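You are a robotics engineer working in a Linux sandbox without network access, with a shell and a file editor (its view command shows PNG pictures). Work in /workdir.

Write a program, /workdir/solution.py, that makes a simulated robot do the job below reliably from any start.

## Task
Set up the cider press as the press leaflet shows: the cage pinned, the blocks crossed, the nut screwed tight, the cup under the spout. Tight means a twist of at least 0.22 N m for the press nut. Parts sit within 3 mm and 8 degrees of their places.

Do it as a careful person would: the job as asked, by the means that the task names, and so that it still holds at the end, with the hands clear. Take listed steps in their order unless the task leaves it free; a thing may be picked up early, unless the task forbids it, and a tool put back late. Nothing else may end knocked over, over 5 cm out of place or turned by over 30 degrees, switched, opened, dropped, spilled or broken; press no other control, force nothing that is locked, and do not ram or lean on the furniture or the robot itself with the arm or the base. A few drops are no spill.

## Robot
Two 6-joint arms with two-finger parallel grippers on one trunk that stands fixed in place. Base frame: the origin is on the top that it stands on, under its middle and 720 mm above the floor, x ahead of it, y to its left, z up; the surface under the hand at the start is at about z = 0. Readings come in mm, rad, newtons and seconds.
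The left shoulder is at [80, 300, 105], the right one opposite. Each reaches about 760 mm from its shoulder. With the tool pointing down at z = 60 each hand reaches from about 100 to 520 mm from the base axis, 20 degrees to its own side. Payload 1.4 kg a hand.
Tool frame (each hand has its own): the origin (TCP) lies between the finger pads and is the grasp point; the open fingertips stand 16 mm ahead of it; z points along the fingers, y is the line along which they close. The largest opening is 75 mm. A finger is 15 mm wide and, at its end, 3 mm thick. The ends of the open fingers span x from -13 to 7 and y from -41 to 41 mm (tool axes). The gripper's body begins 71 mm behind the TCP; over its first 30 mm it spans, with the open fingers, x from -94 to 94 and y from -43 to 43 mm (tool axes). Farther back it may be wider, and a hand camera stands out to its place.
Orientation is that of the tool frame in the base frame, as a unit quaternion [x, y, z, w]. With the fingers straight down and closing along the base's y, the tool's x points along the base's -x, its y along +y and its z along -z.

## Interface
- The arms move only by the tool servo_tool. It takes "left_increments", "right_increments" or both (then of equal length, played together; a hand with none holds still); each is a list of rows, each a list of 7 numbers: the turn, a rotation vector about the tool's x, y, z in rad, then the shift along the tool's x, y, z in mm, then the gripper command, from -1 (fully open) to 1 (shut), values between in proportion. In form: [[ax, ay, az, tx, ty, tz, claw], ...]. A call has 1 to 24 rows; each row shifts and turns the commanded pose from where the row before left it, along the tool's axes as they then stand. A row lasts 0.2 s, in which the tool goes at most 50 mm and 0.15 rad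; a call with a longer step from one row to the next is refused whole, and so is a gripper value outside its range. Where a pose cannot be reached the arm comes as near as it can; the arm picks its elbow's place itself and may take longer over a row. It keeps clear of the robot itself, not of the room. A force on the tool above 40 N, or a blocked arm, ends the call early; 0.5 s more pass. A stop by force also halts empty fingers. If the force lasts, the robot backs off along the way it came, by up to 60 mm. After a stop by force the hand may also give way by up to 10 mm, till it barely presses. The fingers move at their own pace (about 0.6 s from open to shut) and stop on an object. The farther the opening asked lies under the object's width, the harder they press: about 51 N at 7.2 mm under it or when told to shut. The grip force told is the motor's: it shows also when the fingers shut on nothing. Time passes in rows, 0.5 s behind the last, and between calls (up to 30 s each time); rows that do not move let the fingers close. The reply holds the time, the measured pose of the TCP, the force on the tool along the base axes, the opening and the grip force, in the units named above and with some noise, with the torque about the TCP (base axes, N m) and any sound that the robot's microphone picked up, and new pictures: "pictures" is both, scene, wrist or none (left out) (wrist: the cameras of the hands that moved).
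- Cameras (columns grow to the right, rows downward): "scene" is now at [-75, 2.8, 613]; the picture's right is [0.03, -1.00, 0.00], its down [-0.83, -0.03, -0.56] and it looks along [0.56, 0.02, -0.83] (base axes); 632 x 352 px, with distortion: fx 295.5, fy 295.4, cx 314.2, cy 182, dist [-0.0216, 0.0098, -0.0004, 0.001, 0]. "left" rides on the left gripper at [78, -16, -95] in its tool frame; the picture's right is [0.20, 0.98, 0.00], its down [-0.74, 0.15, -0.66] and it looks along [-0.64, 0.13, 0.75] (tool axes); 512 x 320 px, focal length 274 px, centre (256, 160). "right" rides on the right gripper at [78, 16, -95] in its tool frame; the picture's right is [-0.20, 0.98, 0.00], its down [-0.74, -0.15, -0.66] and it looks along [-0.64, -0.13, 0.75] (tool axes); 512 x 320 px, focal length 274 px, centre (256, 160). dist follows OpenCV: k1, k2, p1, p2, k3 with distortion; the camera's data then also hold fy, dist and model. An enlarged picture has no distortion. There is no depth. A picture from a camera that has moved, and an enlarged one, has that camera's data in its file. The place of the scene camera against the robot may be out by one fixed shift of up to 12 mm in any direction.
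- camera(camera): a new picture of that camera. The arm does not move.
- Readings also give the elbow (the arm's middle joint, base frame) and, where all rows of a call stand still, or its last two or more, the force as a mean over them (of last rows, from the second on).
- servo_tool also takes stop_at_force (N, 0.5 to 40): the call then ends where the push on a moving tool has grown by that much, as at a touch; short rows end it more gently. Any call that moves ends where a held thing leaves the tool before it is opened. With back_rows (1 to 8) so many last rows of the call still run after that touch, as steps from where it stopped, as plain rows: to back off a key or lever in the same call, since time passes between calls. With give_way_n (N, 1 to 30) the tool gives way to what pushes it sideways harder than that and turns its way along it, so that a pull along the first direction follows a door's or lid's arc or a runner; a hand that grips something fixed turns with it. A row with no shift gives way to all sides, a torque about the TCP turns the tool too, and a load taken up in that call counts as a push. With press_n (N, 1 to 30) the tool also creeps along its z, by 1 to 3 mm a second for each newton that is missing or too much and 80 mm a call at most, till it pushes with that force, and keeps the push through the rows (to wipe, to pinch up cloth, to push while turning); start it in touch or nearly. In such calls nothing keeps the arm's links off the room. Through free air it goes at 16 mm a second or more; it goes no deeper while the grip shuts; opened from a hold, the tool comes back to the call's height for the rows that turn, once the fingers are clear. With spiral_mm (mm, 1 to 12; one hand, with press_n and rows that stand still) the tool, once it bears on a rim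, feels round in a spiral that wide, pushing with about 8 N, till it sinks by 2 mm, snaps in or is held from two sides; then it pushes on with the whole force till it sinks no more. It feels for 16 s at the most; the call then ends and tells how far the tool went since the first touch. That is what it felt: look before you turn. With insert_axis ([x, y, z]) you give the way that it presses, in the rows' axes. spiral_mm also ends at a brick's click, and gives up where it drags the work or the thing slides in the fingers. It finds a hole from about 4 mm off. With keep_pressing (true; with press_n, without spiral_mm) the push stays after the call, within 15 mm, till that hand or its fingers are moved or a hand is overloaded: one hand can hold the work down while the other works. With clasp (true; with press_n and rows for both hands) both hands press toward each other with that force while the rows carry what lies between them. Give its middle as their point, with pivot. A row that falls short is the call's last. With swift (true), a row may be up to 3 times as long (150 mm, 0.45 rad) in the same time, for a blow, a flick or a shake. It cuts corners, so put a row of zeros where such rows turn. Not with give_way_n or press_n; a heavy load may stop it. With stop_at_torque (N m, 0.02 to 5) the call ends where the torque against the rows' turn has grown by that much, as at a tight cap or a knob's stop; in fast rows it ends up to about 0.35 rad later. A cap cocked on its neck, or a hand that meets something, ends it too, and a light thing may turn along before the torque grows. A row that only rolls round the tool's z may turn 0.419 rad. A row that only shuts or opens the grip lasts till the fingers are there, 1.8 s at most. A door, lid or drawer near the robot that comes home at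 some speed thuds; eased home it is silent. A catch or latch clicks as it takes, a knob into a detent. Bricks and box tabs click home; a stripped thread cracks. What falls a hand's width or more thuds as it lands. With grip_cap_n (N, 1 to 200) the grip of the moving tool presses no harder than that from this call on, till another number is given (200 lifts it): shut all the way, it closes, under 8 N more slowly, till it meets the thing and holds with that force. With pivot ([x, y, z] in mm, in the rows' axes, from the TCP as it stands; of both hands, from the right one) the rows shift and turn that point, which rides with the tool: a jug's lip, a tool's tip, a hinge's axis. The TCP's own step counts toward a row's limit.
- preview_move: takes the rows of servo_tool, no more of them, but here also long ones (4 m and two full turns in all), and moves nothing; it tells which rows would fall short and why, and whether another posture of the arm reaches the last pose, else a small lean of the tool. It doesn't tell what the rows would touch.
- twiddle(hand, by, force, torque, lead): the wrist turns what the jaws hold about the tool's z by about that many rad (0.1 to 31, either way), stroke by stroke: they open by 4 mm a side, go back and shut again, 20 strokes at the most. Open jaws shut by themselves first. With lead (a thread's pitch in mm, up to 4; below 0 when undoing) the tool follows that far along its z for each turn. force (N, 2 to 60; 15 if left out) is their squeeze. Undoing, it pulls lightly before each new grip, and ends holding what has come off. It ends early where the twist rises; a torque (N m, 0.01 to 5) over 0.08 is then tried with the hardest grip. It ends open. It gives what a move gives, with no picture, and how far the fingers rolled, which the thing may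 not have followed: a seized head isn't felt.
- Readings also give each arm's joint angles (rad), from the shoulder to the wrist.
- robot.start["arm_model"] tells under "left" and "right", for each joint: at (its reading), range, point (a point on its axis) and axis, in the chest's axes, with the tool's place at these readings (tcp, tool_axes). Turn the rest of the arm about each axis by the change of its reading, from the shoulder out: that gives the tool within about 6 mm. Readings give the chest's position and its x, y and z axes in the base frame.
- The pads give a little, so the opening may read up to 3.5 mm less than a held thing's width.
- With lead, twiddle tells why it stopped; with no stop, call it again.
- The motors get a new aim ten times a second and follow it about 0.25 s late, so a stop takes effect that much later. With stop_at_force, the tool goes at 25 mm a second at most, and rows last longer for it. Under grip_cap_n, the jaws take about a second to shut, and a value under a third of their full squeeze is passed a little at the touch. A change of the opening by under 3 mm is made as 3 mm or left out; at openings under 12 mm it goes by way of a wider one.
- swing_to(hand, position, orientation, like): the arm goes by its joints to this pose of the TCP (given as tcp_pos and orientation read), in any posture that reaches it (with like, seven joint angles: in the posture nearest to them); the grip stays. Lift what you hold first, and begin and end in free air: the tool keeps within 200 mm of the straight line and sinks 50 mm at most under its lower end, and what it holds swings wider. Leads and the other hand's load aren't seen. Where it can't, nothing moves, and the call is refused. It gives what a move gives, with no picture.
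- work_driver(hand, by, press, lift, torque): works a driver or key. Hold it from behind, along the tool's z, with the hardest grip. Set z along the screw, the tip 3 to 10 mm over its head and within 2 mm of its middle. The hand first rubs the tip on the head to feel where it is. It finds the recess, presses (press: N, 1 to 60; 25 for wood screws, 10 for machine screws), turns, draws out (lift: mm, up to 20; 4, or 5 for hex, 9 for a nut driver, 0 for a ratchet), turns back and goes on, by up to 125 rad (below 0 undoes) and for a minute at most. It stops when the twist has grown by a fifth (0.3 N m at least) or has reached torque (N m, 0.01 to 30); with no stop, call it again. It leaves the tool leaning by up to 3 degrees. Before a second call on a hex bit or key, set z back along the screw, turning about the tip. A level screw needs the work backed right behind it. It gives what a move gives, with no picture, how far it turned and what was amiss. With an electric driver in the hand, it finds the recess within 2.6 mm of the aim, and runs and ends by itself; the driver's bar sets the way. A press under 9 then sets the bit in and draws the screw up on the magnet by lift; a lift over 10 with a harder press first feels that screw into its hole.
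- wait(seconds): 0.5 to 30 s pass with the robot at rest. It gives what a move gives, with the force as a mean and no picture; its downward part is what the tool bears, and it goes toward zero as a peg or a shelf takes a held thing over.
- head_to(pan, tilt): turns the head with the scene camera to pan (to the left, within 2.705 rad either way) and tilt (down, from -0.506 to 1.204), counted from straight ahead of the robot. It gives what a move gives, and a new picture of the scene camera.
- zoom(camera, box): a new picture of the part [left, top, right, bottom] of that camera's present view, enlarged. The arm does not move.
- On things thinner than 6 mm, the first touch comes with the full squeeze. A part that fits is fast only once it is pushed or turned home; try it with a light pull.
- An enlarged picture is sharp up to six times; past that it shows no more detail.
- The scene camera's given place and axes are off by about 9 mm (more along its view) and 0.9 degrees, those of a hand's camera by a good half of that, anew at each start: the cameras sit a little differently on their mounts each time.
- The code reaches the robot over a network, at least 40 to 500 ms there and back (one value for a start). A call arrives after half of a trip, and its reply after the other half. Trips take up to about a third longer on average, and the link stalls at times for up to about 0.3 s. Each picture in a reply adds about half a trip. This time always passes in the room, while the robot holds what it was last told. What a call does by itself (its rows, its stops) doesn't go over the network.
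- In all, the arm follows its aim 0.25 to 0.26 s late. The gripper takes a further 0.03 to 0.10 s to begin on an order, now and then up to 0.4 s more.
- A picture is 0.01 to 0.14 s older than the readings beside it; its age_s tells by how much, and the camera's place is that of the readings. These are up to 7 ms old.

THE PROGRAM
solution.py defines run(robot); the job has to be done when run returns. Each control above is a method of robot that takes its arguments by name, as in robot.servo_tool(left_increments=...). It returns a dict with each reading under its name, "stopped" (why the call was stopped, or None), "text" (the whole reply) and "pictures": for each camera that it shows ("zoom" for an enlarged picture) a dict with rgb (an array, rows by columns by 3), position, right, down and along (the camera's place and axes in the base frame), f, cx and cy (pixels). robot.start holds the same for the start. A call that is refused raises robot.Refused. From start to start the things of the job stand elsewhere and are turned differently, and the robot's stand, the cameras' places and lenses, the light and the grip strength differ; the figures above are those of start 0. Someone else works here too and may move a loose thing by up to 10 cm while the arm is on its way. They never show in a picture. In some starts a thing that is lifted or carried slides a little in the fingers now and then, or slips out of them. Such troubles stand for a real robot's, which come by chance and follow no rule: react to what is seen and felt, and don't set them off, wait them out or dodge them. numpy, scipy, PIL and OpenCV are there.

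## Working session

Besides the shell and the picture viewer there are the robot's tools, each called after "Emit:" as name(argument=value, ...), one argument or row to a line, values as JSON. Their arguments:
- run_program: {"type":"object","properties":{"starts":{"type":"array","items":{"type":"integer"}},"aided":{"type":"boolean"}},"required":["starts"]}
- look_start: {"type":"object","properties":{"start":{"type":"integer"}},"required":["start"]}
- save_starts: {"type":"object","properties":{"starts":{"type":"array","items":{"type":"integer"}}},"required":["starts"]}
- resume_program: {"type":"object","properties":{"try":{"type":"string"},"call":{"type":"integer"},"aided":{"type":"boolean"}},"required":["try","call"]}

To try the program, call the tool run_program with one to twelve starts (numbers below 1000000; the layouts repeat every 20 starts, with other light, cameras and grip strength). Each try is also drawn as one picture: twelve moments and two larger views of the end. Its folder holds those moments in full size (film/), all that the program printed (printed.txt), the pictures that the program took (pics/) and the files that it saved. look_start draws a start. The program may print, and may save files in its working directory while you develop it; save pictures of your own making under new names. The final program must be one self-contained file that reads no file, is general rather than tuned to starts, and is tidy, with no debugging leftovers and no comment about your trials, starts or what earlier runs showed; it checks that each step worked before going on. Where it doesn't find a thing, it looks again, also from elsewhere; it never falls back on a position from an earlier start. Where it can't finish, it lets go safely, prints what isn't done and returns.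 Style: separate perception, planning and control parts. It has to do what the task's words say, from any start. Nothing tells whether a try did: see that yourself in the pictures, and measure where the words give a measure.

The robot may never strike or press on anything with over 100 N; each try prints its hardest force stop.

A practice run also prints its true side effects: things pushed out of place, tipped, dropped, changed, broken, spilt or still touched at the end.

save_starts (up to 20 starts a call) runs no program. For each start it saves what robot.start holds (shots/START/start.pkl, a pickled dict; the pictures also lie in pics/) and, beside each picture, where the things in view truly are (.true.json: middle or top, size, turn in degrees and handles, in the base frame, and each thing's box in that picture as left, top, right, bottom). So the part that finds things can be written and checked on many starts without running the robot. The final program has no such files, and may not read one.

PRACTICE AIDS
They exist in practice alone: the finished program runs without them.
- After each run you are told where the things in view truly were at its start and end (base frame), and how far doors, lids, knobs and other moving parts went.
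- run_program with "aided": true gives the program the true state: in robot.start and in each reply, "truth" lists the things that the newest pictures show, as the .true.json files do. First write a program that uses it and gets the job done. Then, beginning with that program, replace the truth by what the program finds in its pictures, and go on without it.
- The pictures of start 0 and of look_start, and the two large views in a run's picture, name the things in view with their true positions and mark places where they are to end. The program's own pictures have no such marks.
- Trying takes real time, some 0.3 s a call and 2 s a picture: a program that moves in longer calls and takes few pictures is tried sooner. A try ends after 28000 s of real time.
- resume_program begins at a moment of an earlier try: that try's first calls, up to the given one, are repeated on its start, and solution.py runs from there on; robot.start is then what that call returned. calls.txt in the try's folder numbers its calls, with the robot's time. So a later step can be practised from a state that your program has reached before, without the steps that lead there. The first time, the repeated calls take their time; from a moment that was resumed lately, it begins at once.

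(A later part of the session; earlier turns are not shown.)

```bash
cd /workdir; cat src/c_vision.py; cat dev/common.py; cat dev/ov.py; cat tmp/exp7.py
```

```text
# ======================================================================================
# Perception: edges of shapes in pictures
# ======================================================================================

class Picture:
    """A picture without distortion, as smoothed channels of brightness, redness and yellowness."""

    def __init__(self, data, camera):
        self.camera, self.rgb = camera, np.asarray(data["rgb"])
        self.f, self.middle = float(data["f"]), np.array([data["cx"], data["cy"]], float) - 0.5
        self.height, self.width = self.rgb.shape[:2]
        u, _, v = np.linalg.svd(np.array([data["right"], data["down"], data["along"]], float).T)
        self.told = pose(data["position"], u @ v)
        logs = np.log(cv2.GaussianBlur(self.rgb.astype(np.float32), (0, 0), 0.7) + 25)
        self.channels = cv2.transform(logs, np.array([[0.35, 0.45, 0.2], [1.5, -1.5, 0], [0, 1, -1]], np.float32))

    def project(self, eye, points):
        local = (np.asarray(points, float) - eye[:3, 3]) @ eye[:3, :3]
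        depth = np.maximum(local[..., 2], 1.0)
        return local[..., :2] / depth[..., None] * self.f + self.middle, depth

    def rays(self, eye, pixels):
        flat = (np.asarray(pixels, float) - self.middle) / self.f
        return np.concatenate([flat, np.ones(flat.shape[:-1] + (1,))], -1) @ eye[:3, :3].T

    def holds(self, pixels, border=2):
        return ((pixels > border) & (pixels < [self.width - 1 - border, self.height - 1 - border])).all(-1)

    def steps_across(self, pixels, normals, looks, reach):
        """Edge strength (0 to 1) at each whole pixel of offset along the normals, and the exact offsets."""
        across = np.arange(-reach - 3, reach + 4)
        tangents = normals[:, ::-1] * [1, -1]
        strip = 0
        for side in (-1.5, 0, 1.5):
            at = (pixels + side * tangents)[:, None] + across[None, :, None] * normals[:, None]
            strip = strip + cv2.remap(self.channels, at.astype(np.float32), None, cv2.INTER_LINEAR,
                                      borderMode=cv2.BORDER_REPLICATE) / 3
        step = strip[:, 2:] - strip[:, :-2]
        size = np.sqrt((step ** 2).sum(-1))
        wrong = ((looks == DARK)[:, None] & (step[..., 0] < 0)) | ((looks == RED)[:, None] & (step[..., 1] > 0))
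        size = np.where(wrong, 0.2 * size, size)
        before, here, after = size[:, 1:-3], size[:, 2:-2], size[:, 3:-1]
        sharp = np.maximum(here - 0.25 * (size[:, :-4] + size[:, 4:]), 0) ** 2
        strength = np.where((here >= before) & (here > after), sharp / (sharp + 0.045 ** 2), 0) * (0.75 + 0.25 * here / (here + 0.3))
        return strength, across[3:-3] + 0.5 * (before - after) / np.minimum(before - 2 * here + after, -1e-6).clip(max=-1e-6)


def hidden(points, eye_at, shape, T, margin):
    """Which points a shape at pose T hides from the eye; its solids are grown by the margin."""
    back = inv(T)
    origin, ends = apply(back, eye_at), apply(back, points)
    rays = ends - origin
    share = np.clip((rays @ (shape.centres - origin).T) / (rays ** 2).sum(1)[:, None], 0, 1)
    miss = ((origin + share[..., None] * rays[:, None] - shape.centres) ** 2).sum(-1)
    ray, solid = np.nonzero(miss < (shape.radii + max(margin, 0)) ** 2)
    result = np.zeros(len(points), bool)
    if len(ray):
        height = (shape.planes[..., :3] @ origin + shape.planes[..., 3] - margin)[solid]
        rate = np.einsum("ifk,ik->if", shape.planes[solid, :, :3], rays[ray])
        cut = -height / np.where(abs(rate) < 1e-9, 1e-9, rate)
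        enter = np.where(rate < 0, cut, 0).max(1)
        leave = np.where(rate >= 0, cut, 1).min(1)
        result[ray[np.maximum(enter, 0) < np.minimum(leave, 1)]] = True
    return result


class Samples:
    """Points along the edges of a shape that a picture should show."""

    def __init__(self, shape, T, picture, eye, blockers=(), most=260):
        eye_local = apply(inv(T), eye[:3, 3])
        toward = unit(eye_local - (shape.a + shape.b) / 2)
        facing1, facing2 = (toward * shape.n1).sum(1), (toward * shape.n2).sum(1)
        outline = (facing1 > 0) != (facing2 > 0)
        shown = np.nonzero(outline | (~shape.smooth & (np.minimum(facing1, facing2) > 0.08)))[0]
        (a, depth_a), (b, depth_b) = (picture.project(eye, apply(T, p[shown])) for p in (shape.a, shape.b))
        ahead = np.minimum(depth_a, depth_b) > 15
        outside = ((np.maximum(a, b) < 0) | (np.minimum(a, b) > [picture.width, picture.height])).any(1)
        lengths = np.linalg.norm(b - a, axis=1) * (ahead & ~outside)
        ends = np.cumsum(lengths)
        total = ends[-1] if len(ends) else 0.0
        self.spacing = max(3.0, total / (1.6 * most))
        marks = np.arange(self.spacing / 2, total, self.spacing)
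        k = np.searchsorted(ends, marks)
        share = 1 - (ends[k] - marks) / np.maximum(lengths[k], 1e-9)
        index = shown[k]
        local = shape.a[index] + share[:, None] * (shape.b - shape.a)[index]
        points = apply(T, local)
        pixels, depth = picture.project(eye, points)
        outward = (shape.n1 + shape.n2)[index]
        keep = picture.holds(pixels)
        self.expected = keep.sum()
        for other, where, margin in [(shape, T, -0.6), *blockers]:
            if keep.any():
                keep[keep] = ~hidden(points[keep], eye[:3, 3], other, where, margin)
        normals = unit((b - a)[k][:, ::-1] * [1, -1])
        beyond = picture.project(eye, apply(T, local + 0.2 * outward))[0] - pixels
        normals *= np.where((beyond * normals).sum(1) < 0, -1, 1)[:, None]
        self.index, self.share, self.local, self.points = index[keep], share[keep], local[keep], points[keep]
        self.pixels, self.depth, self.normals = pixels[keep], depth[keep], normals[keep]
        self.look = np.where(outline[self.index], shape.look[self.index], PLAIN)
        self.weight = shape.weight[self.index] * np.where(outline[self.index], 1, 0.6)
        self.scale = picture.f / self.depth
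        flat = (self.pixels - picture.middle) / picture.f
        pull = np.column_stack([self.normals, -(self.normals * flat).sum(1)]) * self.scale[:, None] @ eye[:3, :3].T
        self.jacobian = np.hstack([pull, np.cross(self.points, pull)])

    def __len__(self):
        return len(self.index)


def edge_maps(channels, spread, floor=0.05):
    """Eight maps, one for each direction of the edge normal, of how near such an edge lies."""
    gx, gy = (cv2.Sobel(channels, cv2.CV_32F, *d, scale=0.25) for d in ((1, 0), (0, 1)))
    xx, yy, xy = (gx * gx).sum(-1), (gy * gy).sum(-1), (gx * gy).sum(-1)
    size, angle = np.sqrt(xx + yy), 0.5 * np.arctan2(2 * xy, xx - yy)
    sharp = np.maximum(size - cv2.GaussianBlur(size, (0, 0), 2.5), 0) ** 2
    strength = sharp / (sharp + (floor / 2) ** 2)
    sector = np.round(angle * 16 / np.pi).astype(np.int8) % 16
    kernel = cv2.getStructuringElement(cv2.MORPH_ELLIPSE, (2 * spread + 1,) * 2)
    maps = []
    for k in range(8):
        share = np.roll(np.array([1, 0.9, 0.35] + [0] * 11 + [0.35, 0.9], np.float32), 2 * k)
        near = cv2.GaussianBlur(cv2.dilate(strength * share[sector], kernel), (0, 0), 0.7 * spread)
        maps.append(near - 0.5 * cv2.blur(near, (10 * spread + 1,) * 2))
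    return maps


def sectors(normals):
    return np.round(np.arctan2(normals[:, 1], normals[:, 0]) * 8 / np.pi).astype(int) % 8


def peaks(score, count, apart):
    """The best few maxima of a map as (value, column, row)."""
    score, found = score.copy(), []
    for _ in range(count):
        _, value, _, (x, y) = cv2.minMaxLoc(score)
        found.append((value, x, y))
        cv2.circle(score, (x, y), apart, -9.0, -1)
    return found


def likely_shifts(picture, samples, shift_cov, slack):
    """Shifts in the picture that lay the samples on edges; `slack` is the misfit left after shifting."""
    shrink = float(np.clip(slack / 1.5, 1, 4))
    reach = int(min(3.2 * math.sqrt(np.linalg.eigvalsh(shift_cov)[1]), 260) / shrink) + 2
    spots = samples.pixels / shrink
    corner = np.floor(spots.min(0)) - reach
    size = (np.ceil(spots.max(0)) - corner).astype(int) + reach + 2
    source = picture.channels if shrink < 1.3 else cv2.GaussianBlur(picture.channels, (0, 0), 0.4 * shrink)
    patch = cv2.warpAffine(source, np.array([[shrink, 0, corner[0] * shrink], [0, shrink, corner[1] * shrink]]),
                           tuple(size), flags=cv2.WARP_INVERSE_MAP | cv2.INTER_LINEAR, borderMode=cv2.BORDER_REPLICATE)
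    maps, span = edge_maps(patch, 1 if slack < 1.5 else 2), 2 * reach + 1
    score = np.zeros((span, span), np.float32)
    for (x, y), k, weight in zip(np.round(spots - corner).astype(int) - reach, sectors(samples.normals), samples.weight):
        score += weight * maps[k][y:y + span, x:x + span]
    shifts = np.stack(np.meshgrid(*[np.arange(-reach, reach + 1) * shrink] * 2), -1)
    far = ((shifts @ np.linalg.inv(shift_cov)) * shifts).sum(-1)
    best = peaks((score / samples.weight.sum() - 0.004 * far).astype(np.float32), 3, 4)
    return [shifts[y, x] for value, x, y in best if value >= best[0][0] - 0.08]


class Fit:
    """Where a picture shows a shape. Twists are the shape's, against the eye, in the shape's own axes."""

    SCATTER = np.vstack([np.zeros(6), np.random.default_rng(0).normal(size=(39, 6))])

    def __init__(self, shape, T, picture, eye, cov, blockers=()):
        self.shape, self.prior, self.picture, self.eye, self.blockers = shape, T, picture, eye, blockers
        self.cov, self.stiffness = cov, np.linalg.inv(cov + 1e-10 * np.eye(6))
        self.pose, self.twist, self.match, self.seen, self.score = T, np.zeros(6), 0.0, 0.0, -1.0
        samples = Samples(shape, T, picture, eye, blockers)
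        if len(samples) < 10:
            return
        tries = [self.refine(start, spread, 40) for start, spread in self.starts(samples)]
        tries = [t for t in tries if t]
        result = max(tries, key=lambda t: t["score"]) if tries else None
        for reach in (5, 3):
            result = result and self.refine(result["twist"], result["cov"] * 30, 8 if reach > 3 else 1, reach)
        if result:
            self.__dict__.update(result)

    def starts(self, samples):
        J = samples.jacobian @ adjoint(self.prior)
        if np.sqrt(((J @ self.cov) * J).sum(1)).mean() < 3.5:
            return [(np.zeros(6), self.cov)]
        middle, step = samples.local.mean(0), np.diag([0.1] * 3 + [0.001] * 3)
        here = self.picture.project(self.eye, apply(self.prior, middle))[0]
        A = np.array([(self.picture.project(self.eye, apply(moved(self.prior, d), middle))[0] - here) / d.sum()
                      for d in step]).T
        shift_cov = A @ self.cov @ A.T + 4 * np.eye(2)
        gain = self.cov @ A.T @ np.linalg.inv(shift_cov)
        left = self.cov - gain @ A @ self.cov
        slack = math.sqrt(max(((J @ left) * J).sum(1).mean() - 3.5, 0.5))
        return [(gain @ shift, left) for shift in likely_shifts(self.picture, samples, shift_cov, slack)]

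    def refine(self, start, spread, count, reach=None):
        """Draws `count` scattered guesses onto the nearest edges and keeps the best."""
        T = moved(self.prior, start)
        samples = Samples(self.shape, T, self.picture, self.eye, self.blockers)
        if len(samples) < 10:
            return None
        J = samples.jacobian @ adjoint(T)
        values, vectors = np.linalg.eigh(spread)
        guesses = self.SCATTER[:count] @ (vectors * np.sqrt(values.clip(0))).T
        sigma = np.sqrt(((J @ spread) * J).sum(1).mean())
        reach = reach or int(np.clip(3 * sigma + 2, 4, 36))
        strength, offset = self.picture.steps_across(samples.pixels, samples.normals, samples.look, reach)
        order = np.argsort(-strength, axis=1)[:, :2 + reach // 5]
        strength, offset = (np.take_along_axis(v, order, 1).astype(np.float32) for v in (strength, offset))
        noise = np.hypot(0.45, 0.22 * samples.scale)
        trust = samples.weight * np.minimum(samples.spacing / samples.scale / 6, 1) / noise ** 2
        outer = (J[:, :, None] * J[:, None]).reshape(-1, 36)
        for widening in np.geomspace(max(reach / 6, 0.8), 0.3, 7 if count > 1 else 4):
            width = np.hypot(widening, 1.5 * noise).astype(np.float32)
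            miss = (offset - (guesses @ J.T).astype(np.float32)[..., None]) / width[:, None]
            pull = strength ** 2 * np.exp(-0.5 * miss ** 2)
            total = pull.sum(-1)
            weight = trust * total / (total + 0.3)
            information = (weight @ outer).reshape(-1, 6, 6)
            drive = (weight * (pull * offset).sum(-1) / (total + 1e-9)) @ J
            guesses = np.linalg.solve(information + self.stiffness, (drive - self.stiffness @ start)[..., None])[..., 0]
        miss = (offset - (guesses @ J.T)[..., None]) / (2 * noise[:, None])
        hit = (strength * np.exp(-0.5 * miss ** 2)).max(-1)
        match = hit @ samples.weight / samples.weight.sum()
        far = (((start + guesses) @ self.stiffness) * (start + guesses)).sum(1)
        score = match - 0.003 * far
        k = score.argmax()
        found = moved(T, guesses[k])
        return {"pose": found, "twist": twist_between(self.prior, found), "match": match[k], "score": score[k],
                "far": far[k], "information": information[k], "drive": drive[k] + information[k] @ start,
                "cov": np.linalg.inv(information[k] + self.stiffness), "samples": samples, "hit": hit[k],
                "seen": len(samples) / max(samples.expected, 1)}
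import sys, pickle, time, json, glob, os
_src = os.path.join(os.path.dirname(os.path.abspath(__file__)), '..', 'src')
def load_src(upto='z', g=None):
    for f in sorted(glob.glob(_src + '/*.py')):
        if os.path.basename(f)[0] <= upto: exec(compile(open(f).read(), f, 'exec'), g)
def tour(run):
    import cv2
    log = pickle.load(open(f'/workdir/runs/{run}/log.pkl', 'rb')); out = {}; last = None; prev = None
    for e in log:
        if 'right_tcp_pos' in e and 'left_tcp_pos' in e: prev = last; last = e
        if 'pic' in e:
            d = dict(e['pic']); d['rgb'] = cv2.imread(f"/workdir/runs/{run}/im_{e['name']}.png")[:, :, ::-1].copy()
            d['cam'] = e['cam']; d['r'] = last; d['prev'] = prev; out[e['name']] = d
    return out
import sys; sys.path.insert(0,'/workdir/dev')
from common import *
load_src('c', globals())
def read_pose(r,h): return pose(r[h+'_tcp_pos'], Rotation.from_quat(r[h+'_orientation']).as_matrix())
def wire(im,P,eye,S,col=(0,255,0),sc=1):
    for c in S.corners:
        uv,dp=P.project(eye,c)
        if dp.min()>20: cv2.polylines(im,[cv2.convexHull((uv*sc).astype(np.int32))],True,col,1,cv2.LINE_AA)
if __name__=='__main__':
  _,eyes,_=pickle.load(open('/workdir/tmp/cal3.pkl','rb')); ims=[]
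  def add(e,eye,r):
    P=Picture(e,'x'); im=cv2.resize(P.rgb[:,:,::-1],None,fx=1.5,fy=1.5); im=np.clip((im/255.)**0.7*270,0,255).astype('u1'); eye=P.told if eye is None else eye
    for h in SIDE:
        T=read_pose(r,h); wire(im,P,eye,gripper_solids(h,round(r[h+'_finger_gap'])).at(T),sc=1.5); wire(im,P,eye,arm_solids(h,inverse(h,T)),(255,255,0),1.5)
    wire(im,P,eye,STAND,(255,0,255),1.5); ims.append(cv2.copyMakeBorder(im,0,528-im.shape[0],0,948-im.shape[1],0))
  t=tour('007_start4'); add(t['s'],eyes[4],t['s']['r'])
  st=pickle.load(open('/workdir/shots/4/start.pkl','rb')); e=st['pictures']['scene']; add(e,Picture(e,'').told@inv(Picture(t['s'],'').told)@eyes[4],st)
  t=tour('006_start2')
  for k in ('side-1','front-1','front1','side1'): add(t[k],None,t[k]['r'])
  cv2.imwrite('/workdir/tmp/m.png',np.vstack([np.hstack(ims[i:i+2]) for i in (0,2,4)]))
import signal, pickle, time
def read_pose(r,h): return pose(r[h+'_tcp_pos'], Rotation.from_quat(r[h+'_orientation']).as_matrix())
def rows_of(T0, path, claw):
    out=[]
    for T in path:
        t=twist_between(T0,T); out.append([float(v) for v in (*t[3:],*t[:3],claw)]); T0=T
    return out
def run(robot):
    def boom(*a): raise RuntimeError('watchdog')
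    signal.signal(signal.SIGALRM, boom); signal.alarm(1200)
    sid=start_id(robot); log=[]; S={'r':robot.start}; rng=np.random.default_rng(sid)
    def call(name, tag='', **kw):
        t=time.time(); r=getattr(robot,name)(**kw)
        if 'left_tcp_pos' in r and 'right_tcp_pos' in r: S['r']=r
        e={k:v for k,v in r.items() if k!='pictures'}; e['call']=(name,kw); e['real']=time.time()-t; e['tag']=tag; log.append(e); return r
    def snap(name,cam,box=None):
        r=call('zoom',camera=cam,box=[float(b) for b in box]) if box is not None else call('camera',camera=cam)
        p=list(r['pictures'].values())[0]; cv2.imwrite('im_%s.png'%name,p['rgb'][:,:,::-1])
        log[-1].update(pic={k:v for k,v in p.items() if k!='rgb'},name=name,cam=cam)
    def go(goals, claw=-1, n=None, tag=''):
        for m in range(n or 2,25):
            kw={}
            for h,T in goals.items():
                T0=read_pose(S['r'],h); q0=inverse(h,T0); q1=inverse(h,T)
                kw[h+'_increments']=rows_of(T0,[forward(h,q0+(q1-q0)*(0.5-0.5*math.cos(np.pi*(i+1)/m))) for i in range(m)],claw)
            R=np.vstack(list(kw.values()))
            if np.linalg.norm(R[:,:3],axis=1).max()<0.14 and np.linalg.norm(R[:,3:6],axis=1).max()<48: break
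        return call('servo_tool',tag=tag,**kw)
    try:
        go({h:shifted(read_pose(S['r'],h),[0,0,70])@pose(R=ry(-0.45)) for h in SIDE})
        go({h:forward(h,np.array([0,-0.55,1.65,1.0,np.pi/2,0])) for h in SIDE})
        call('head_to',pan=0.0,tilt=1.0)
        snap('s','scene',[0,0,632,352])
        p=list(robot.start['pictures'].values()); f=robot.start['pictures']['scene']['f']
        k=0
        for v in (-0.30,0.13):
            for u in (-0.68,0,0.68):
                w=0.44*f; hh=w*352/632; cu=np.clip(316+u*f*(0.85 if v<0 else 1),w,632-w); cv=176+v*f
                snap('m%d'%k,'scene',[cu-w,cv-hh,cu+w,cv+hh]); k+=1
        for i,c in enumerate((-1,-0.3,0.4,1)):
            go({h:tool_pose([250+30*i,(330-20*i)*s,200],0.15*s*(1-i),0.15) for h,s in SIDE.items()},claw=c,n=5)
            snap('l%d'%i,'left'); snap('r%d'%i,'right')
        h='right' if sid%2 else 'left'
        base=tool_pose([250,-190,255],0.4,0.5) if h=='right' else tool_pose([240,-60,230],-1.0,0.9)
        go({h:base},tag='base')
        mode=(sid//2)%3
        def step(d,n,tag,**kw):
            T0=read_pose(S['r'],h); path=[shifted(T0,np.array(d,float)*(i+1)/n) for i in range(n)]
            return call('servo_tool',tag=tag,**{h+'_increments':rows_of(T0,path,-1)},**kw)
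        if mode==0:
            for ax in range(3):
                for sg in (1,)*6+(-1,)*8+(1,)*2: step(np.eye(3)[ax]*sg*0.7,1,'ax%d'%ax)
        elif mode==1:
            for i in range(8):
                goal=shifted(base,rng.uniform(-12,12,3))
                for j in range(6):
                    T0=read_pose(S['r'],h)
                    if j<2: call('servo_tool',tag='it%d'%j,**{h+'_increments':rows_of(T0,[goal],-1)})
                    else: step(goal[:3,3]-T0[:3,3],1,'it%d'%j)
                    log[-1]['goal']=goal
        else:
            for i in range(3):
                for sg in (1,-1):
                    for j in range(3): step([0,0,sg*5],2,'z')
            for i in range(3):
                step([0,0,30],6,'up'); call('wait',tag='w',seconds=1.0); step([0,0,-30],6,'down',stop_at_force=8); call('wait',tag='w',seconds=1.0)
            for i in range(6):
                step(rng.uniform(-8,8,3),1,'rnd')
                T0=read_pose(S['r'],h); path=[shifted(T0,a*np.array([math.cos(k*2.1),math.sin(k*2.1),math.sin(k*3.1+1)])) for k,a in enumerate((3,2.5,2,1.5,1,0.5,0))]
                call('servo_tool',tag='dither',**{h+'_increments':rows_of(T0,path,-1)})
    except Exception as e: print('ERR',repr(e))
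    pickle.dump(log,open('log.pkl','wb'))
```

```bash
cd /workdir; ls runs runs/007_start4 shots/4 shots/4/pics; cat dev/dims.py | head -80; cat dev/mont.py; head -c 3000 tmp/layouts.txt
```

```text
runs:
002_start1
003_start7
004_start7
005_start16
005_start2
005_start7
006_start1
006_start2
006_start3
006_start5
007_start0
007_start1
007_start10
007_start11
007_start12
007_start13
007_start14
007_start4
007_start6
007_start7
007_start8
007_start9

runs/007_start4:
calls.txt
film
film.png
im_l0.png
im_l1.png
im_l2.png
im_l3.png
im_m0.png
im_m1.png
im_m2.png
im_m3.png
im_m4.png
im_m5.png
im_r0.png
im_r1.png
im_r2.png
im_r3.png
im_s.png
log.pkl
pics
printed.txt
solution.py

shots/4:
pics
start.pkl

shots/4/pics:
000_left.json
000_left.png
000_left.true.json
000_right.json
000_right.png
000_right.true.json
000_scene.json
000_scene.png
000_scene.true.json
import sys; sys.path.insert(0,'/workdir/dev')
from common import *
load_src('c', globals())
np.set_printoptions(precision=2, suppress=True, linewidth=170)
def overlay(pic, eye, things, sc=2, gain=True):
    im = cv2.resize(pic.rgb[:, :, ::-1], None, fx=sc, fy=sc, interpolation=cv2.INTER_CUBIC)
    if gain: im = np.clip((im/255.)**0.75*270,0,255).astype('u1')
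    for sh, T in things:
        s = Samples(sh, T, pic, eye, [(o, W, -0.3) for o, W in things if o is not sh or W is not T], most=900)
        for p in s.pixels: cv2.circle(im, tuple(np.round((p + 0.5) * sc * 4 - 2).astype(int)), 4, (0, 255, 0), -1, cv2.LINE_AA, 2)
    return im
def bundle(build, dims, free, pics, eyes, bodies, eye_sig, body_sig, reaches, dim_sig=3.0, extra=lambda name: [], verbose=True):
    """pics: list of (Picture, eyekey, [bodykeys]); eyes: dict key->pose; bodies: key->[shapekey, pose]"""
    ek, bk = list(eyes), list(bodies); n = len(free) + 6 * (len(ek) + len(bk))
    e0 = {k: v.copy() for k, v in eyes.items()}; b0 = {k: v[1].copy() for k, v in bodies.items()}; d0 = dict(dims)
    sig = np.concatenate([[dim_sig] * len(free)] + [eye_sig(k) for k in ek] + [body_sig(k) for k in bk])
    for reach in reaches:
        shapes = build(dims); alts = [build({**dims, f: dims[f] + 0.05}) for f in free]
        H = np.diag(1 / sig ** 2); x0 = np.concatenate([[dims[f] - d0[f] for f in free]] + [twist_between(e0[k], eyes[k]) for k in ek] + [twist_between(b0[k], bodies[k][1]) for k in bk])
        blocks = []
        for pic, e, bs in pics:
            for b in bs:
                sk, T = bodies[b]; sh = shapes[sk]
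                s = Samples(sh, T, pic, eyes[e], [(shapes[bodies[o][0]], bodies[o][1], -0.3) for o in bs if o != b] + extra(e), most=500)
                if len(s) < 5: continue
                J = np.zeros((len(s), n))
                for i, alt in enumerate(alts):
                    a = alt[sk]; dl = a.a[s.index] + s.share[:, None] * (a.b - a.a)[s.index] - s.local
                    J[:, i] = (s.jacobian[:, :3] * (dl @ T[:3, :3].T)).sum(1) / 0.05
                i = len(free) + 6 * ek.index(e); J[:, i:i + 6] = -s.jacobian @ adjoint(eyes[e])
                i = len(free) + 6 * (len(ek) + bk.index(b)); J[:, i:i + 6] = s.jacobian @ adjoint(T)
                R = int(max(3, min(60, reach * np.median(s.scale))))
                st, off = pic.steps_across(s.pixels, s.normals, s.look, R)
                blocks.append((J, st, np.clip(off, -R - 1, R + 1), s, R))
        dx = np.zeros(n)
        for it in range(6):
            A = H.copy(); g = -H @ x0; good = []
            for J, st, off, s, R in blocks:
                sg = max(0.8, R / 2.5 * 0.75 ** it); d = J @ dx
                w = st ** 2 * np.exp(-0.5 * ((off - d[:, None]) / sg) ** 2); k = w.argmax(1); r = np.arange(len(k))
                ww = w[r, k] * s.weight / (0.5 ** 2 + (0.15 * s.scale) ** 2) * 0.2
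                A += (J.T * ww) @ J; g += (J.T * ww) @ off[r, k]; good.append(np.mean((abs(off[r, k] - d) < 1.2) & (st[r, k] > 0.3)))
            dx = np.linalg.solve(A, g)
        for i, f in enumerate(free): dims[f] += dx[i]
        for i, k in enumerate(ek): eyes[k] = moved(eyes[k], dx[len(free) + 6 * i:][:6])
        for i, k in enumerate(bk): bodies[k][1] = moved(bodies[k][1], dx[len(free) + 6 * (len(ek) + i):][:6])
    sd = np.sqrt(np.diag(np.linalg.inv(A)))
    if verbose: print('good', np.array(good)); print({f: '%.2f~%.2f' % (dims[f], sd[i]) for i, f in enumerate(free)})
    return np.mean(good)
def grid(ims, cols):
    H = max(i.shape[0] for i in ims); W = max(i.shape[1] for i in ims)
    ims = [cv2.copyMakeBorder(i, 0, H - i.shape[0], 0, W - i.shape[1], 0) for i in ims]
    while len(ims) % cols: ims.append(np.zeros_like(ims[0]))
    return np.vstack([np.hstack(ims[i:i + cols]) for i in range(0, len(ims), cols)])
def press(d):
    s = Shape(); g = 0.125
    s.lathe([(0, d['zb'], 0), (d['rb'], d['zb'], 0.6), (d['ro'], d['zr'], 1), (d['ri'], d['zr'], 0.6), (d['rf'], d['zf'], 0.3), (0, d['zf'], 0)], look=RED, arc=(-np.pi + g, np.pi - g), steps=48, solid=False)
    s.cylinder(d['rb'] - 1, d['zb'], d['zf'])
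    for a in np.arange(12) * np.pi / 6 + np.pi / 12:
        s.solid([[r * math.cos(a + b), r * math.sin(a + b), z] for b in (-0.14, 0.26) for r in (97.5, 101) for z in (d['zf'], d['zr'])]) if 0 else None
    s.lathe([(0, d['zf'], 0), (d['rp0'], d['zf'], 0), (d['rp0'], d['zf'] + 0.01, 0), (d['rp'], d['zc'], 1), (d['rc'], d['zp'], 0.6), (0, d['zp'], 0)], steps=48, solid=False)
    s.cylinder(d['rp'], d['zf'], d['zc']); s.cylinder(d['rp'], d['zc'], d['zp'], r1=d['rc'])
    s.lathe([(0, d['zp'], 0), (d['rs'], d['zp'], 0), (d['rs'], d['zs'], 0), (d['rt'], d['zt'], 1), (0, d['zt'], 0)], steps=24)
    for sg in (1, -1):
        y0, y1 = sorted((sg * d['yi'], sg * d['yo']))
        s.box(-d['xs'], -101, y0, y1, d['zsb'], d['zst'], look=RED, weights=(1, 1, 1), skip=(1,))
    s.box(-d['xs'], -101, -d['yi'], d['yi'], d['zsb'], d['zf'], look=RED, weights=(1, 0, 1), skip=(0, 1, 2))
    return s.finish()
CAM = {h: pose([78, -16 * s, -95], np.array([[0.2019 * s, 0.9794, 0], [-0.7389, 0.1525 * s, -0.6565], [-0.6429, 0.1327 * s, 0.7544]]).T) for h, s in SIDE.items()}
def finger_solid(sg):
    s = Shape()
    s.solid([[x, sg * y, z] for x, z, ys in ((7.5, 16, (0, 3)), (-4, 16, (0, 3)), (7.5, -10, (0, 7)), (-30, -10, (0, 7))) for y in ys])
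    s.solid([[x, sg * y, z] for x, z, ys in ((7.5, -10, (0, 7)), (-30, -10, (0, 7)), (7.5, -48, (2, 31)), (-70, -46, (2, 31)), (7.5, -70, (2, 31)), (-70, -70, (2, 31))) for y in ys])
    s.solid([[x, sg * y, z] for x in (-93, -60) for y in (0, 31) for z in (-46, -70)])
    return s.finish()
FING = {sg: finger_solid(sg) for sg in (1, -1)}
def own_fingers(eye, hand, gap, margin=6):
    T = eye @ inv(CAM[hand])
    return [(FING[sg], T @ pose([0, sg * gap / 2, 0]), margin) for sg in (1, -1)]
def eye_cov(T, eye, mm, rad):
import sys,cv2,numpy as np
# usage: mont.py out cols scale rot180 files...
out,cols,sc,r=sys.argv[1],int(sys.argv[2]),float(sys.argv[3]),int(sys.argv[4])
ims=[]
for f in sys.argv[5:]:
    im=cv2.imread(f)
    if r: im=im[::-1,::-1].copy()
    im=cv2.resize(im,None,fx=sc,fy=sc,interpolation=cv2.INTER_CUBIC if sc>1 else cv2.INTER_AREA)
    cv2.putText(im,f.split('/')[-1][:-4],(3,14),0,0.5,(0,255,0),1)
    ims.append(im)
H=max(i.shape[0] for i in ims);W=max(i.shape[1] for i in ims)
ims=[cv2.copyMakeBorder(i,0,H-i.shape[0],0,W-i.shape[1],0) for i in ims]
while len(ims)%cols: ims.append(np.zeros_like(ims[0]))
cv2.imwrite(out,np.vstack([np.hstack(ims[i:i+cols]) for i in range(0,len(ims),cols)]))
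-- 0
   cage board [281.0, 328.0, 22.0] [300.0, 250.0, 44.0] -89.0 0 [0.0, 44.0] 
   half-moon lid [153.0, -481.0, 26.0] [125.0, 61.0, 31.0] 26.0 0 [10.0, 41.0] 
   half-moon lid [327.0, -427.0, 26.0] [125.0, 61.0, 31.0] -88.0 0 [10.0, 41.0] 
   high-eyed cage half [301.0, 314.0, 53.0] [84.0, 190.0, 85.0] -89.0 0 [10.0, 95.0] 
   locking pin [188.0, 216.0, 45.0] [17.0, 17.0, 70.0] -89.0 0 [10.0, 80.0] 
   locking pin [243.0, 217.0, 45.0] [17.0, 17.0, 70.0] -89.0 0 [10.0, 80.0] 
   low-eyed cage half [358.0, 504.0, 49.0] [84.0, 190.0, 85.0] -34.0 7 [-5.0, 104.0] 
   press leaflet [545.0, -390.0, 133.0] [420.0, 193.0, 265.0] -90.0 0 [0.0, 265.0] 
   press nut [482.0, -119.0, 13.0] [80.0, 32.0, 26.0] -110.0 0 [0.0, 26.0] 
   pressing block [223.0, -289.0, 21.0] [88.0, 22.0, 22.0] -88.0 0 [10.0, 32.0] 
   pressing block [275.0, -288.0, 21.0] [88.0, 22.0, 22.0] -88.0 0 [10.0, 32.0] 
   pressing block [327.0, -286.0, 21.0] [88.0, 22.0, 22.0] -88.0 0 [10.0, 32.0] 
   pressing block [409.0, -103.0, 11.0] [88.0, 22.0, 22.0] 102.0 0 [0.0, 22.0] 
   tasting cup [504.0, 74.0, 19.0] [56.0, 53.0, 38.0] -32.0 0 [0.0, 38.0] 
   thrust plate [396.0, -284.0, 23.0] [48.0, 90.0, 12.0] 2.0 0 [17.0, 29.0] 
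   thrust washer [133.0, 113.0, 5.0] [36.0, 36.0, 10.0] 117.0 0 [0.0, 10.0] 
-- 1
   cage board [335.0, 272.0, 22.0] [300.0, 250.0, 44.0] -88.0 0 [0.0, 44.0] 
   cider press [280.0, -155.0, 104.0] [202.0, 226.0, 209.0] -90.0 0 [0.0, 209.0] 
   half-moon lid [286.0, -493.0, 26.0] [125.0, 61.0, 31.0] -87.0 0 [10.0, 41.0] 
   half-moon lid [381.0, -488.0, 26.0] [125.0, 61.0, 31.0] -87.0 0 [10.0, 41.0] 
   high-eyed cage half [355.0, 259.0, 53.0] [84.0, 190.0, 85.0] -88.0 0 [10.0, 95.0] 
   locking pin [244.0, 159.0, 45.0] [17.0, 17.0, 70.0] -88.0 0 [10.0, 80.0] 
   locking pin [299.0, 161.0, 45.0] [17.0, 17.0, 70.0] -88.0 0 [10.0, 80.0] 
   low-eyed cage half [314.0, 427.0, 52.0] [84.0, 190.0, 85.0] -64.0 14 [-8.0, 113.0] 
   press nut [549.0, -174.0, 13.0] [80.0, 32.0, 26.0] 91.0 0 [0.0, 26.0] 
   pressing block [176.0, -449.0, 17.0] [88.0, 22.0, 22.0] -141.0 9 [0.0, 34.0] 
   pressing block [274.0, -352.0, 21.0] [88.0, 22.0, 22.0] -87.0 0 [10.0, 32.0] 
   pressing block [326.0, -349.0, 21.0] [88.0, 22.0, 22.0] -87.0 0 [10.0, 32.0] 
   pressing block [378.0, -346.0, 21.0] [88.0, 22.0, 22.0] -87.0 0 [10.0, 32.0] 
   tasting cup [430.0, 134.0, 29.0] [56.0, 53.0, 38.0] -21.0 0 [10.0, 48.0] 
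   thrust plate [447.0, -343.0, 23.0] [48.0, 90.0, 12.0] 3.0 0 [17.0, 29.0] 
   thrust washer [161.0, 85.0, 5.0] [36.0, 36.0, 10.0] -124.0 0 [0.0, 10.0] 
-- 2
   block board [348.0, -415.0, 9.0] [270.0, 280.0, 17.0] -88.0 0 [0.0, 17.0] 
   cage board [346.0, 265.0, 22.0] [300.0, 250.0, 44.0] -85.0 0 [0.0, 44.0] 
   half-moon lid [249.0, -528.0, 26.0] [125.0, 61.0, 31.0] -153.0 0 [10.0, 41.0] 
   half-moon lid [386.0, -469.0, 26.0] [125.0, 61.0, 31.0] -88.0 0 [10.0, 41.0] 
   high-eyed cage half [367.0, 253.0, 53.0] [84.0, 190.0, 85.0] -85.0 0 [10.0, 95.0] 
   locking pin [260.0, 148.0
```

View /workdir/runs/007_start4/im_s.png

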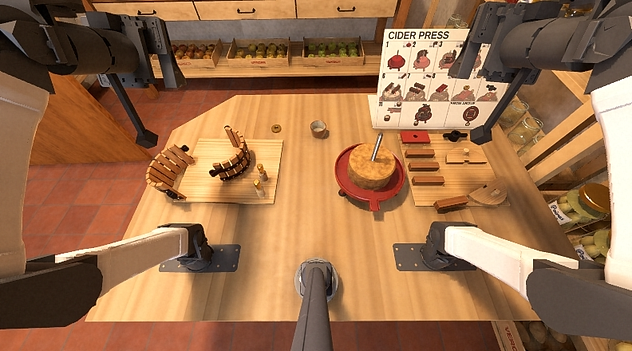

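```bash
cd /workdir; python dev/mont.py tmp/m.png 3 1 0 runs/007_start4/im_m[0-5].png; python dev/mont.py tmp/m2.png 2 1.5 0 runs/005_start7/im_la_0.png runs/005_start7/im_la_1.png; ls runs/005_start7 | head -50; sed -n 80,170p dev/dims.py; cat dev/cal3.py
```

```text
calls.txt
film
film.png
im_la.png
im_la_0.png
im_la_1.png
im_la_2.png
im_lb.png
im_lb_0.png
im_lb_1.png
im_lb_2.png
im_lb_3.png
im_lb_4.png
im_lb_5.png
im_lb_6.png
log.pkl
pics
printed.txt
solution.py
def eye_cov(T, eye, mm, rad):
    A = adjoint(inv(T) @ eye); return A @ np.diag([mm ** 2] * 3 + [rad ** 2] * 3) @ A.T
def align(sh, T, P, eye, mm, rad, blk=()):
    f = Fit(sh, T, P, eye, eye_cov(T, eye, mm, rad), blk)
    return T @ inv(f.pose) @ eye, f
D0 = dict(zb=45,rb=100,ro=101,zr=59,rk=98.5,zk=62,ri=96,zi=60,zf=50,rp=63,zc=104,rc=59,zp=108,rs=5.4,zs=204,rt=3.8,zt=209,yi=9.1,yo=12,xs=125,zsb=45,zst=58,
  c_r0=66,c_r1=75,c_w=10,c_h=85,c_rb=76.8,c_l0=9,c_l1=22,c_u0=54,c_u1=67,e_x=86.5,e_r=9,e_ri=5.5,h0=63,h1=78,l0=46,l1=61,g_x=74,g_y=20,
  p_rh=8.5,p_rt=7,p_zt=68.5,p_zh=53,p_rc=6.5,p_zc=38,p_rs=3.8,o_r=10.5,o_z=33,
  d_r=62.5,d_y=1,d_t=11,d_nw=8,d_nd=8.5,d_ky=38,d_kr=8,d_kz=30.5,
  b_l=44,b_w=11,b_h=22,t_l=45,t_w=24,t_h=12,t_r=7,w_r=18,w_ri=7,w_h=9.6,u_r=28,u_ri=25,u_rb=27,u_h=38,u_zb=1,
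  n_r=16,n_ri=6.5,n_h=25.6,n_l=40,n_w=5.5,n_z0=12,n_z1=25)
def press(d):
    s = Shape(); g = 0.125
    s.lathe([(0, d['zb'], 0), (d['rb'], d['zb'], 0.7), (d['ro'], d['zr'], 0.7), (d['rk'], d['zk'], 0.6), (d['ri'], d['zi'], 0.5), (95.2, d['zf'], 0), (0, d['zf'], 0)], look=RED, arc=(-np.pi + g, np.pi - g), steps=40, solid=False)
    s.cylinder(99, 45, 50)
    for a in np.radians(np.arange(-165, 166, 30)):
        s.solid([[r * math.cos(a + b), r * math.sin(a + b), z] for b in (-0.2, 0.2) for r in (98.5, 100.5) for z in (50, 60.5)])
    s.lathe([(90, d['zf'], 0), (d['rp'], d['zf'], 0.7), (d['rp'], d['zc'], 1), (d['rc'], d['zp'], 0.5), (0, d['zp'], 0)], steps=40, solid=False)
    s.cylinder(d['rp'], d['zf'], d['zc']); s.cylinder(d['rp'], d['zc'], d['zp'], r1=d['rc'])
    s.lathe([(0, d['zp'], 0), (d['rs'], d['zp'], 0), (d['rs'], d['zs'], 0), (d['rt'], d['zt'], 1), (0, d['zt'], 0)], steps=24)
    for sg in (1, -1):
        y0, y1 = sorted((sg * d['yi'], sg * d['yo']))
        s.box(-d['xs'], -101, y0, y1, d['zsb'], d['zst'], look=RED, weights=(1, 1, 1), skip=(1,))
    s.box(-d['xs'], -101, -d['yi'], d['yi'], d['zsb'], d['zf'], look=RED, weights=(1, 0, 1), skip=(0, 1, 2))
    return s.finish()
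def half(d, z0, z1):
    s = Shape()
    for a in np.radians(np.arange(10, 180, 20)):
        s.box(d['c_r0'], d['c_r1'], -d['c_w'], d['c_w'], 0, d['c_h'], at=pose(R=rz(a)), weights=(0.3, 0.6, 1), bevel=0.3)
    for lo, hi in ((d['c_l0'], d['c_l1']), (d['c_u0'], d['c_u1'])):
        an = np.linspace(0.02, np.pi - 0.02, 19); r = d['c_rb']
        for a, b in zip(an, an[1:]):
            n = np.array([math.cos((a + b) / 2), math.sin((a + b) / 2), 0]); A = np.array([math.cos(a), math.sin(a), 0]) * r; B = np.array([math.cos(b), math.sin(b), 0]) * r
            s.edge(A + lo * UP, B + lo * UP, n, -0.4 * n - UP, 1, DARK, True) if 0 else None
            s.edge(A + lo * UP, B + lo * UP, n, -UP, 1, DARK, True)
            k = (r - 1.5) / r
            s.edge(A * k + hi * UP, B * k + hi * UP, n, -n + 0.01 * UP, 1, DARK, True)
        for a in np.radians(np.arange(10, 180, 20)):
            s.solid([[r * math.cos(a + b), r * math.sin(a + b), z] for b in (-0.175, 0.175) for r in (75.5, 77.2) for z in (lo, hi)])
    for sg in (1, -1):
        s.lathe([(0, z0, 0), (d['e_r'], z0, 1), (d['e_r'], z1, 1), (d['e_ri'], z1, 0.5), (4, z1 - 1.5, 0)], at=(sg * d['e_x'], 0), look=DARK, steps=20)
        s.solid([[sg * x, y, z] for x, y in ((77, 4), (74, 21), (92, 7), (85, 3)) for z in (z0, z1)])
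    return s.finish()
def build(d, keys=None):
    out = {}
    def want(k): return keys is None or k in keys
    if want('press'): out['press'] = press(d)
    if want('high'): out['high'] = half(d, d['h0'], d['h1'])
    if want('low'): out['low'] = half(d, d['l0'], d['l1'])
    if want('pin'):
        s = Shape()
        s.lathe([(0, d['p_zh'], 0), (d['p_rh'], d['p_zh'], 1), (d['p_rh'], d['p_zt'], 1), (d['p_rt'], 70, 1), (0, 70, 0)], steps=20)
        s.lathe([(0, d['p_zc'], 0), (d['p_rc'], d['p_zc'], 1), (d['p_rc'], d['p_zh'], 0), (0, d['p_zh'], 0)], steps=20)
        s.lathe([(0, 0, 0), (d['p_rs'], 0, 0), (d['p_rs'], d['p_zc'], 0), (0, d['p_zc'], 0)], steps=20)
        s.lathe([(0, 0, 0), (d['o_r'], 0, 0.3), (d['o_r'], d['o_z'], 1), (5, d['o_z'] + 1, 0)], steps=20)
        out['pin'] = s.finish()
    if want('lid'):
        s = Shape(); a0 = math.asin(d['d_y'] / d['d_r'])
        arc = [(d['d_r'] * math.cos(a), d['d_r'] * math.sin(a)) for a in np.linspace(a0, np.pi - a0, 21)]
        s.prism(arc + [(-d['d_nw'], d['d_y']), (-d['d_nw'], d['d_nd']), (d['d_nw'], d['d_nd']), (d['d_nw'], d['d_y'])], 0, d['d_t'], weights=(0.5, 1, 1), solid=False)
        for P in (arc[:10] + [(d['d_nw'], d['d_y'])], arc[11:] + [(-d['d_nw'], d['d_y'])], arc[9:12] + [(-d['d_nw'], d['d_nd']), (d['d_nw'], d['d_nd'])]):
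            s.solid([[x, y, z] for x, y in P for z in (0, d['d_t'])])
        s.lathe([(20, d['d_t'], 0), (d['d_kr'], d['d_t'], 0.5), (d['d_kr'], d['d_kz'], 1), (0, d['d_kz'], 0)], at=(0, d['d_ky']), steps=20, solid=False)
        s.cylinder(d['d_kr'], d['d_t'], 31, (0, d['d_ky']))
        out['lid'] = s.finish()
    if want('block'):
        s = Shape(); s.box(-d['b_l'], d['b_l'], -d['b_w'], d['b_w'], 0, d['b_h'], weights=(0.5, 1, 1), bevel=0.3); out['block'] = s.finish()
    if want('plate'):
        s = Shape(); s.box(-d['t_l'], d['t_l'], -d['t_w'], d['t_w'], 0, d['t_h'], weights=(0.7, 1, 1), bevel=0.3, look=RED)
        s.lathe([(20, d['t_h'], 0), (d['t_r'], d['t_h'], 1), (d['t_r'], 0, 0)], steps=20, solid=False); out['plate'] = s.finish()
    if want('washer'):
        s = Shape(); s.lathe([(0, 0.4, 0), (d['w_r'], 0.4, 0.6), (d['w_r'], d['w_h'], 1), (d['w_ri'], d['w_h'], 1), (d['w_ri'], 0, 0)], steps=24); out['washer'] = s.finish()
    if want('cup'):
        s = Shape(); s.lathe([(0, d['u_zb'], 0), (d['u_rb'], d['u_zb'], 0.5), (d['u_r'], d['u_h'], 1), (d['u_ri'], d['u_h'], 1), (d['u_ri'] - 1, 4, 0)], steps=24); out['cup'] = s.finish()
    if want('nut'):
        s = Shape(); s.lathe([(0, 0.4, 0), (d['n_r'], 0.4, 0.6), (d['n_r'], d['n_h'], 1), (d['n_ri'], d['n_h'], 0.7), (d['n_ri'], 0, 0)], steps=24, look=DARK)
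        for a in (0, np.pi): s.box(15, d['n_l'], -d['n_w'], d['n_w'], d['n_z0'], d['n_z1'], at=pose(R=rz(a)), weights=(1, 1, 1), look=DARK, bevel=0.3, skip=(3,))
        out['nut'] = s.finish()
    return out
def truth_things(sid):
    seen = {}
    for c in ('scene', 'left', 'right'):
        for t in json.load(open(f'/workdir/shots/{sid}/pics/000_{c}.true.json'))['things']: seen[(t['name'], tuple(t['centre']))] = t
    return list(seen.values())
KINDS = {'low-eyed cage half': ('low', (0, 33, 42.5), -90), 'high-eyed cage half': ('high', (0, 33, 42.5), -90), 'locking pin': ('pin', (0, 0, 35), 0), 'half-moon lid': ('lid', (0, 31.7, 15.5), 0),
         'pressing block': ('block', (0, 0, 11), 0), 'thrust plate': ('plate', (0, 0, 6), 90), 'thrust washer': ('washer', (0, 0, 5), 0), 'tasting cup': ('cup', (0, 0, 19), 0), 'press nut': ('nut', (0, 0, 13), 0)}
def truth_pose(t):
    k, c, a = KINDS[t['name']]
    if k == 'low': a = 90
    R = rz(np.radians(t['yaw'] + a)); return k, pose(np.array(t['centre']) - R @ c, R)
from cal2 import *
_,eyes,bodies=pickle.load(open('/workdir/tmp/cal2.pkl','rb'))
D['l_x1']=-30; sh=mk(D); pics=[]; lp=[]
for sid in eyes:
    t=tour(f'007_start{sid}'); B=[b for b in bodies if b[0]==sid]
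    pics+=[(Picture(t['m%d'%i],'scene'),sid,B) for i in range(6)]
    P=Picture(t['s'],'scene'); T=bodies[(sid,'leaf')][1]
    f=Fit(sh['leaf'],T,P,eyes[sid],np.diag([15,15,.1,1e-4,1e-4,0.04])**2); bodies[(sid,'leaf')][1]=f.pose; print(sid,'%.2f'%f.match,f.pose[:2,3],'%.1f'%np.degrees(heading(f.pose)))
    lp+=[(P,sid,[(sid,'leaf')]),(pics[-4][0],sid,[(sid,'leaf')])]
bundle(mk,D,['l_x1','l_xb','l_z0'],lp,eyes,bodies,lambda k:[1e-3]*3+[1e-6]*3,lambda k:[6,6,.01,1e-5,1e-5,0.02] if k[1]=='leaf' else [1e-5]*6,[14,10,6,4,3],dim_sig=20,verbose=False); print({k:D[k] for k in D if k[0]=='l'})
def bs(k): return {'leaf':[3,3,.01,1e-5,1e-5,0.02],'press':[.3,.3,.01,1e-5,1e-5,0.004]}.get(k[1],[.7,.7,.1,1e-3,1e-3,0.008])
free=[k for k in D if k[0]!='l' and k not in('k_z','u_h','cb_h','bb_h')]
bundle(mk,D,free,pics,eyes,bodies,lambda k:[3]*3+[0.005]*3,bs,[4,2.5,1.5],verbose=False); print({k:round(float(D[k]),2) for k in free})
pickle.dump((D,eyes,bodies),open('/workdir/tmp/cal3.pkl','wb')); sh=mk(D); ims=[]
for sid in (4,13):
    p,s,B=[x for x in lp if x[1]==sid][0]; ims.append(overlay(p,eyes[s],[(sh[bodies[b][0]],bodies[b][1]) for b in B],sc=1))
    for i in (1,5):
        p,s,B=[x for x in pics if x[1]==sid][i]; ims.append(overlay(p,eyes[s],[(sh[bodies[b][0]],bodies[b][1]) for b in B],sc=1))
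cv2.imwrite('/workdir/tmp/m.png',grid(ims,3))
```

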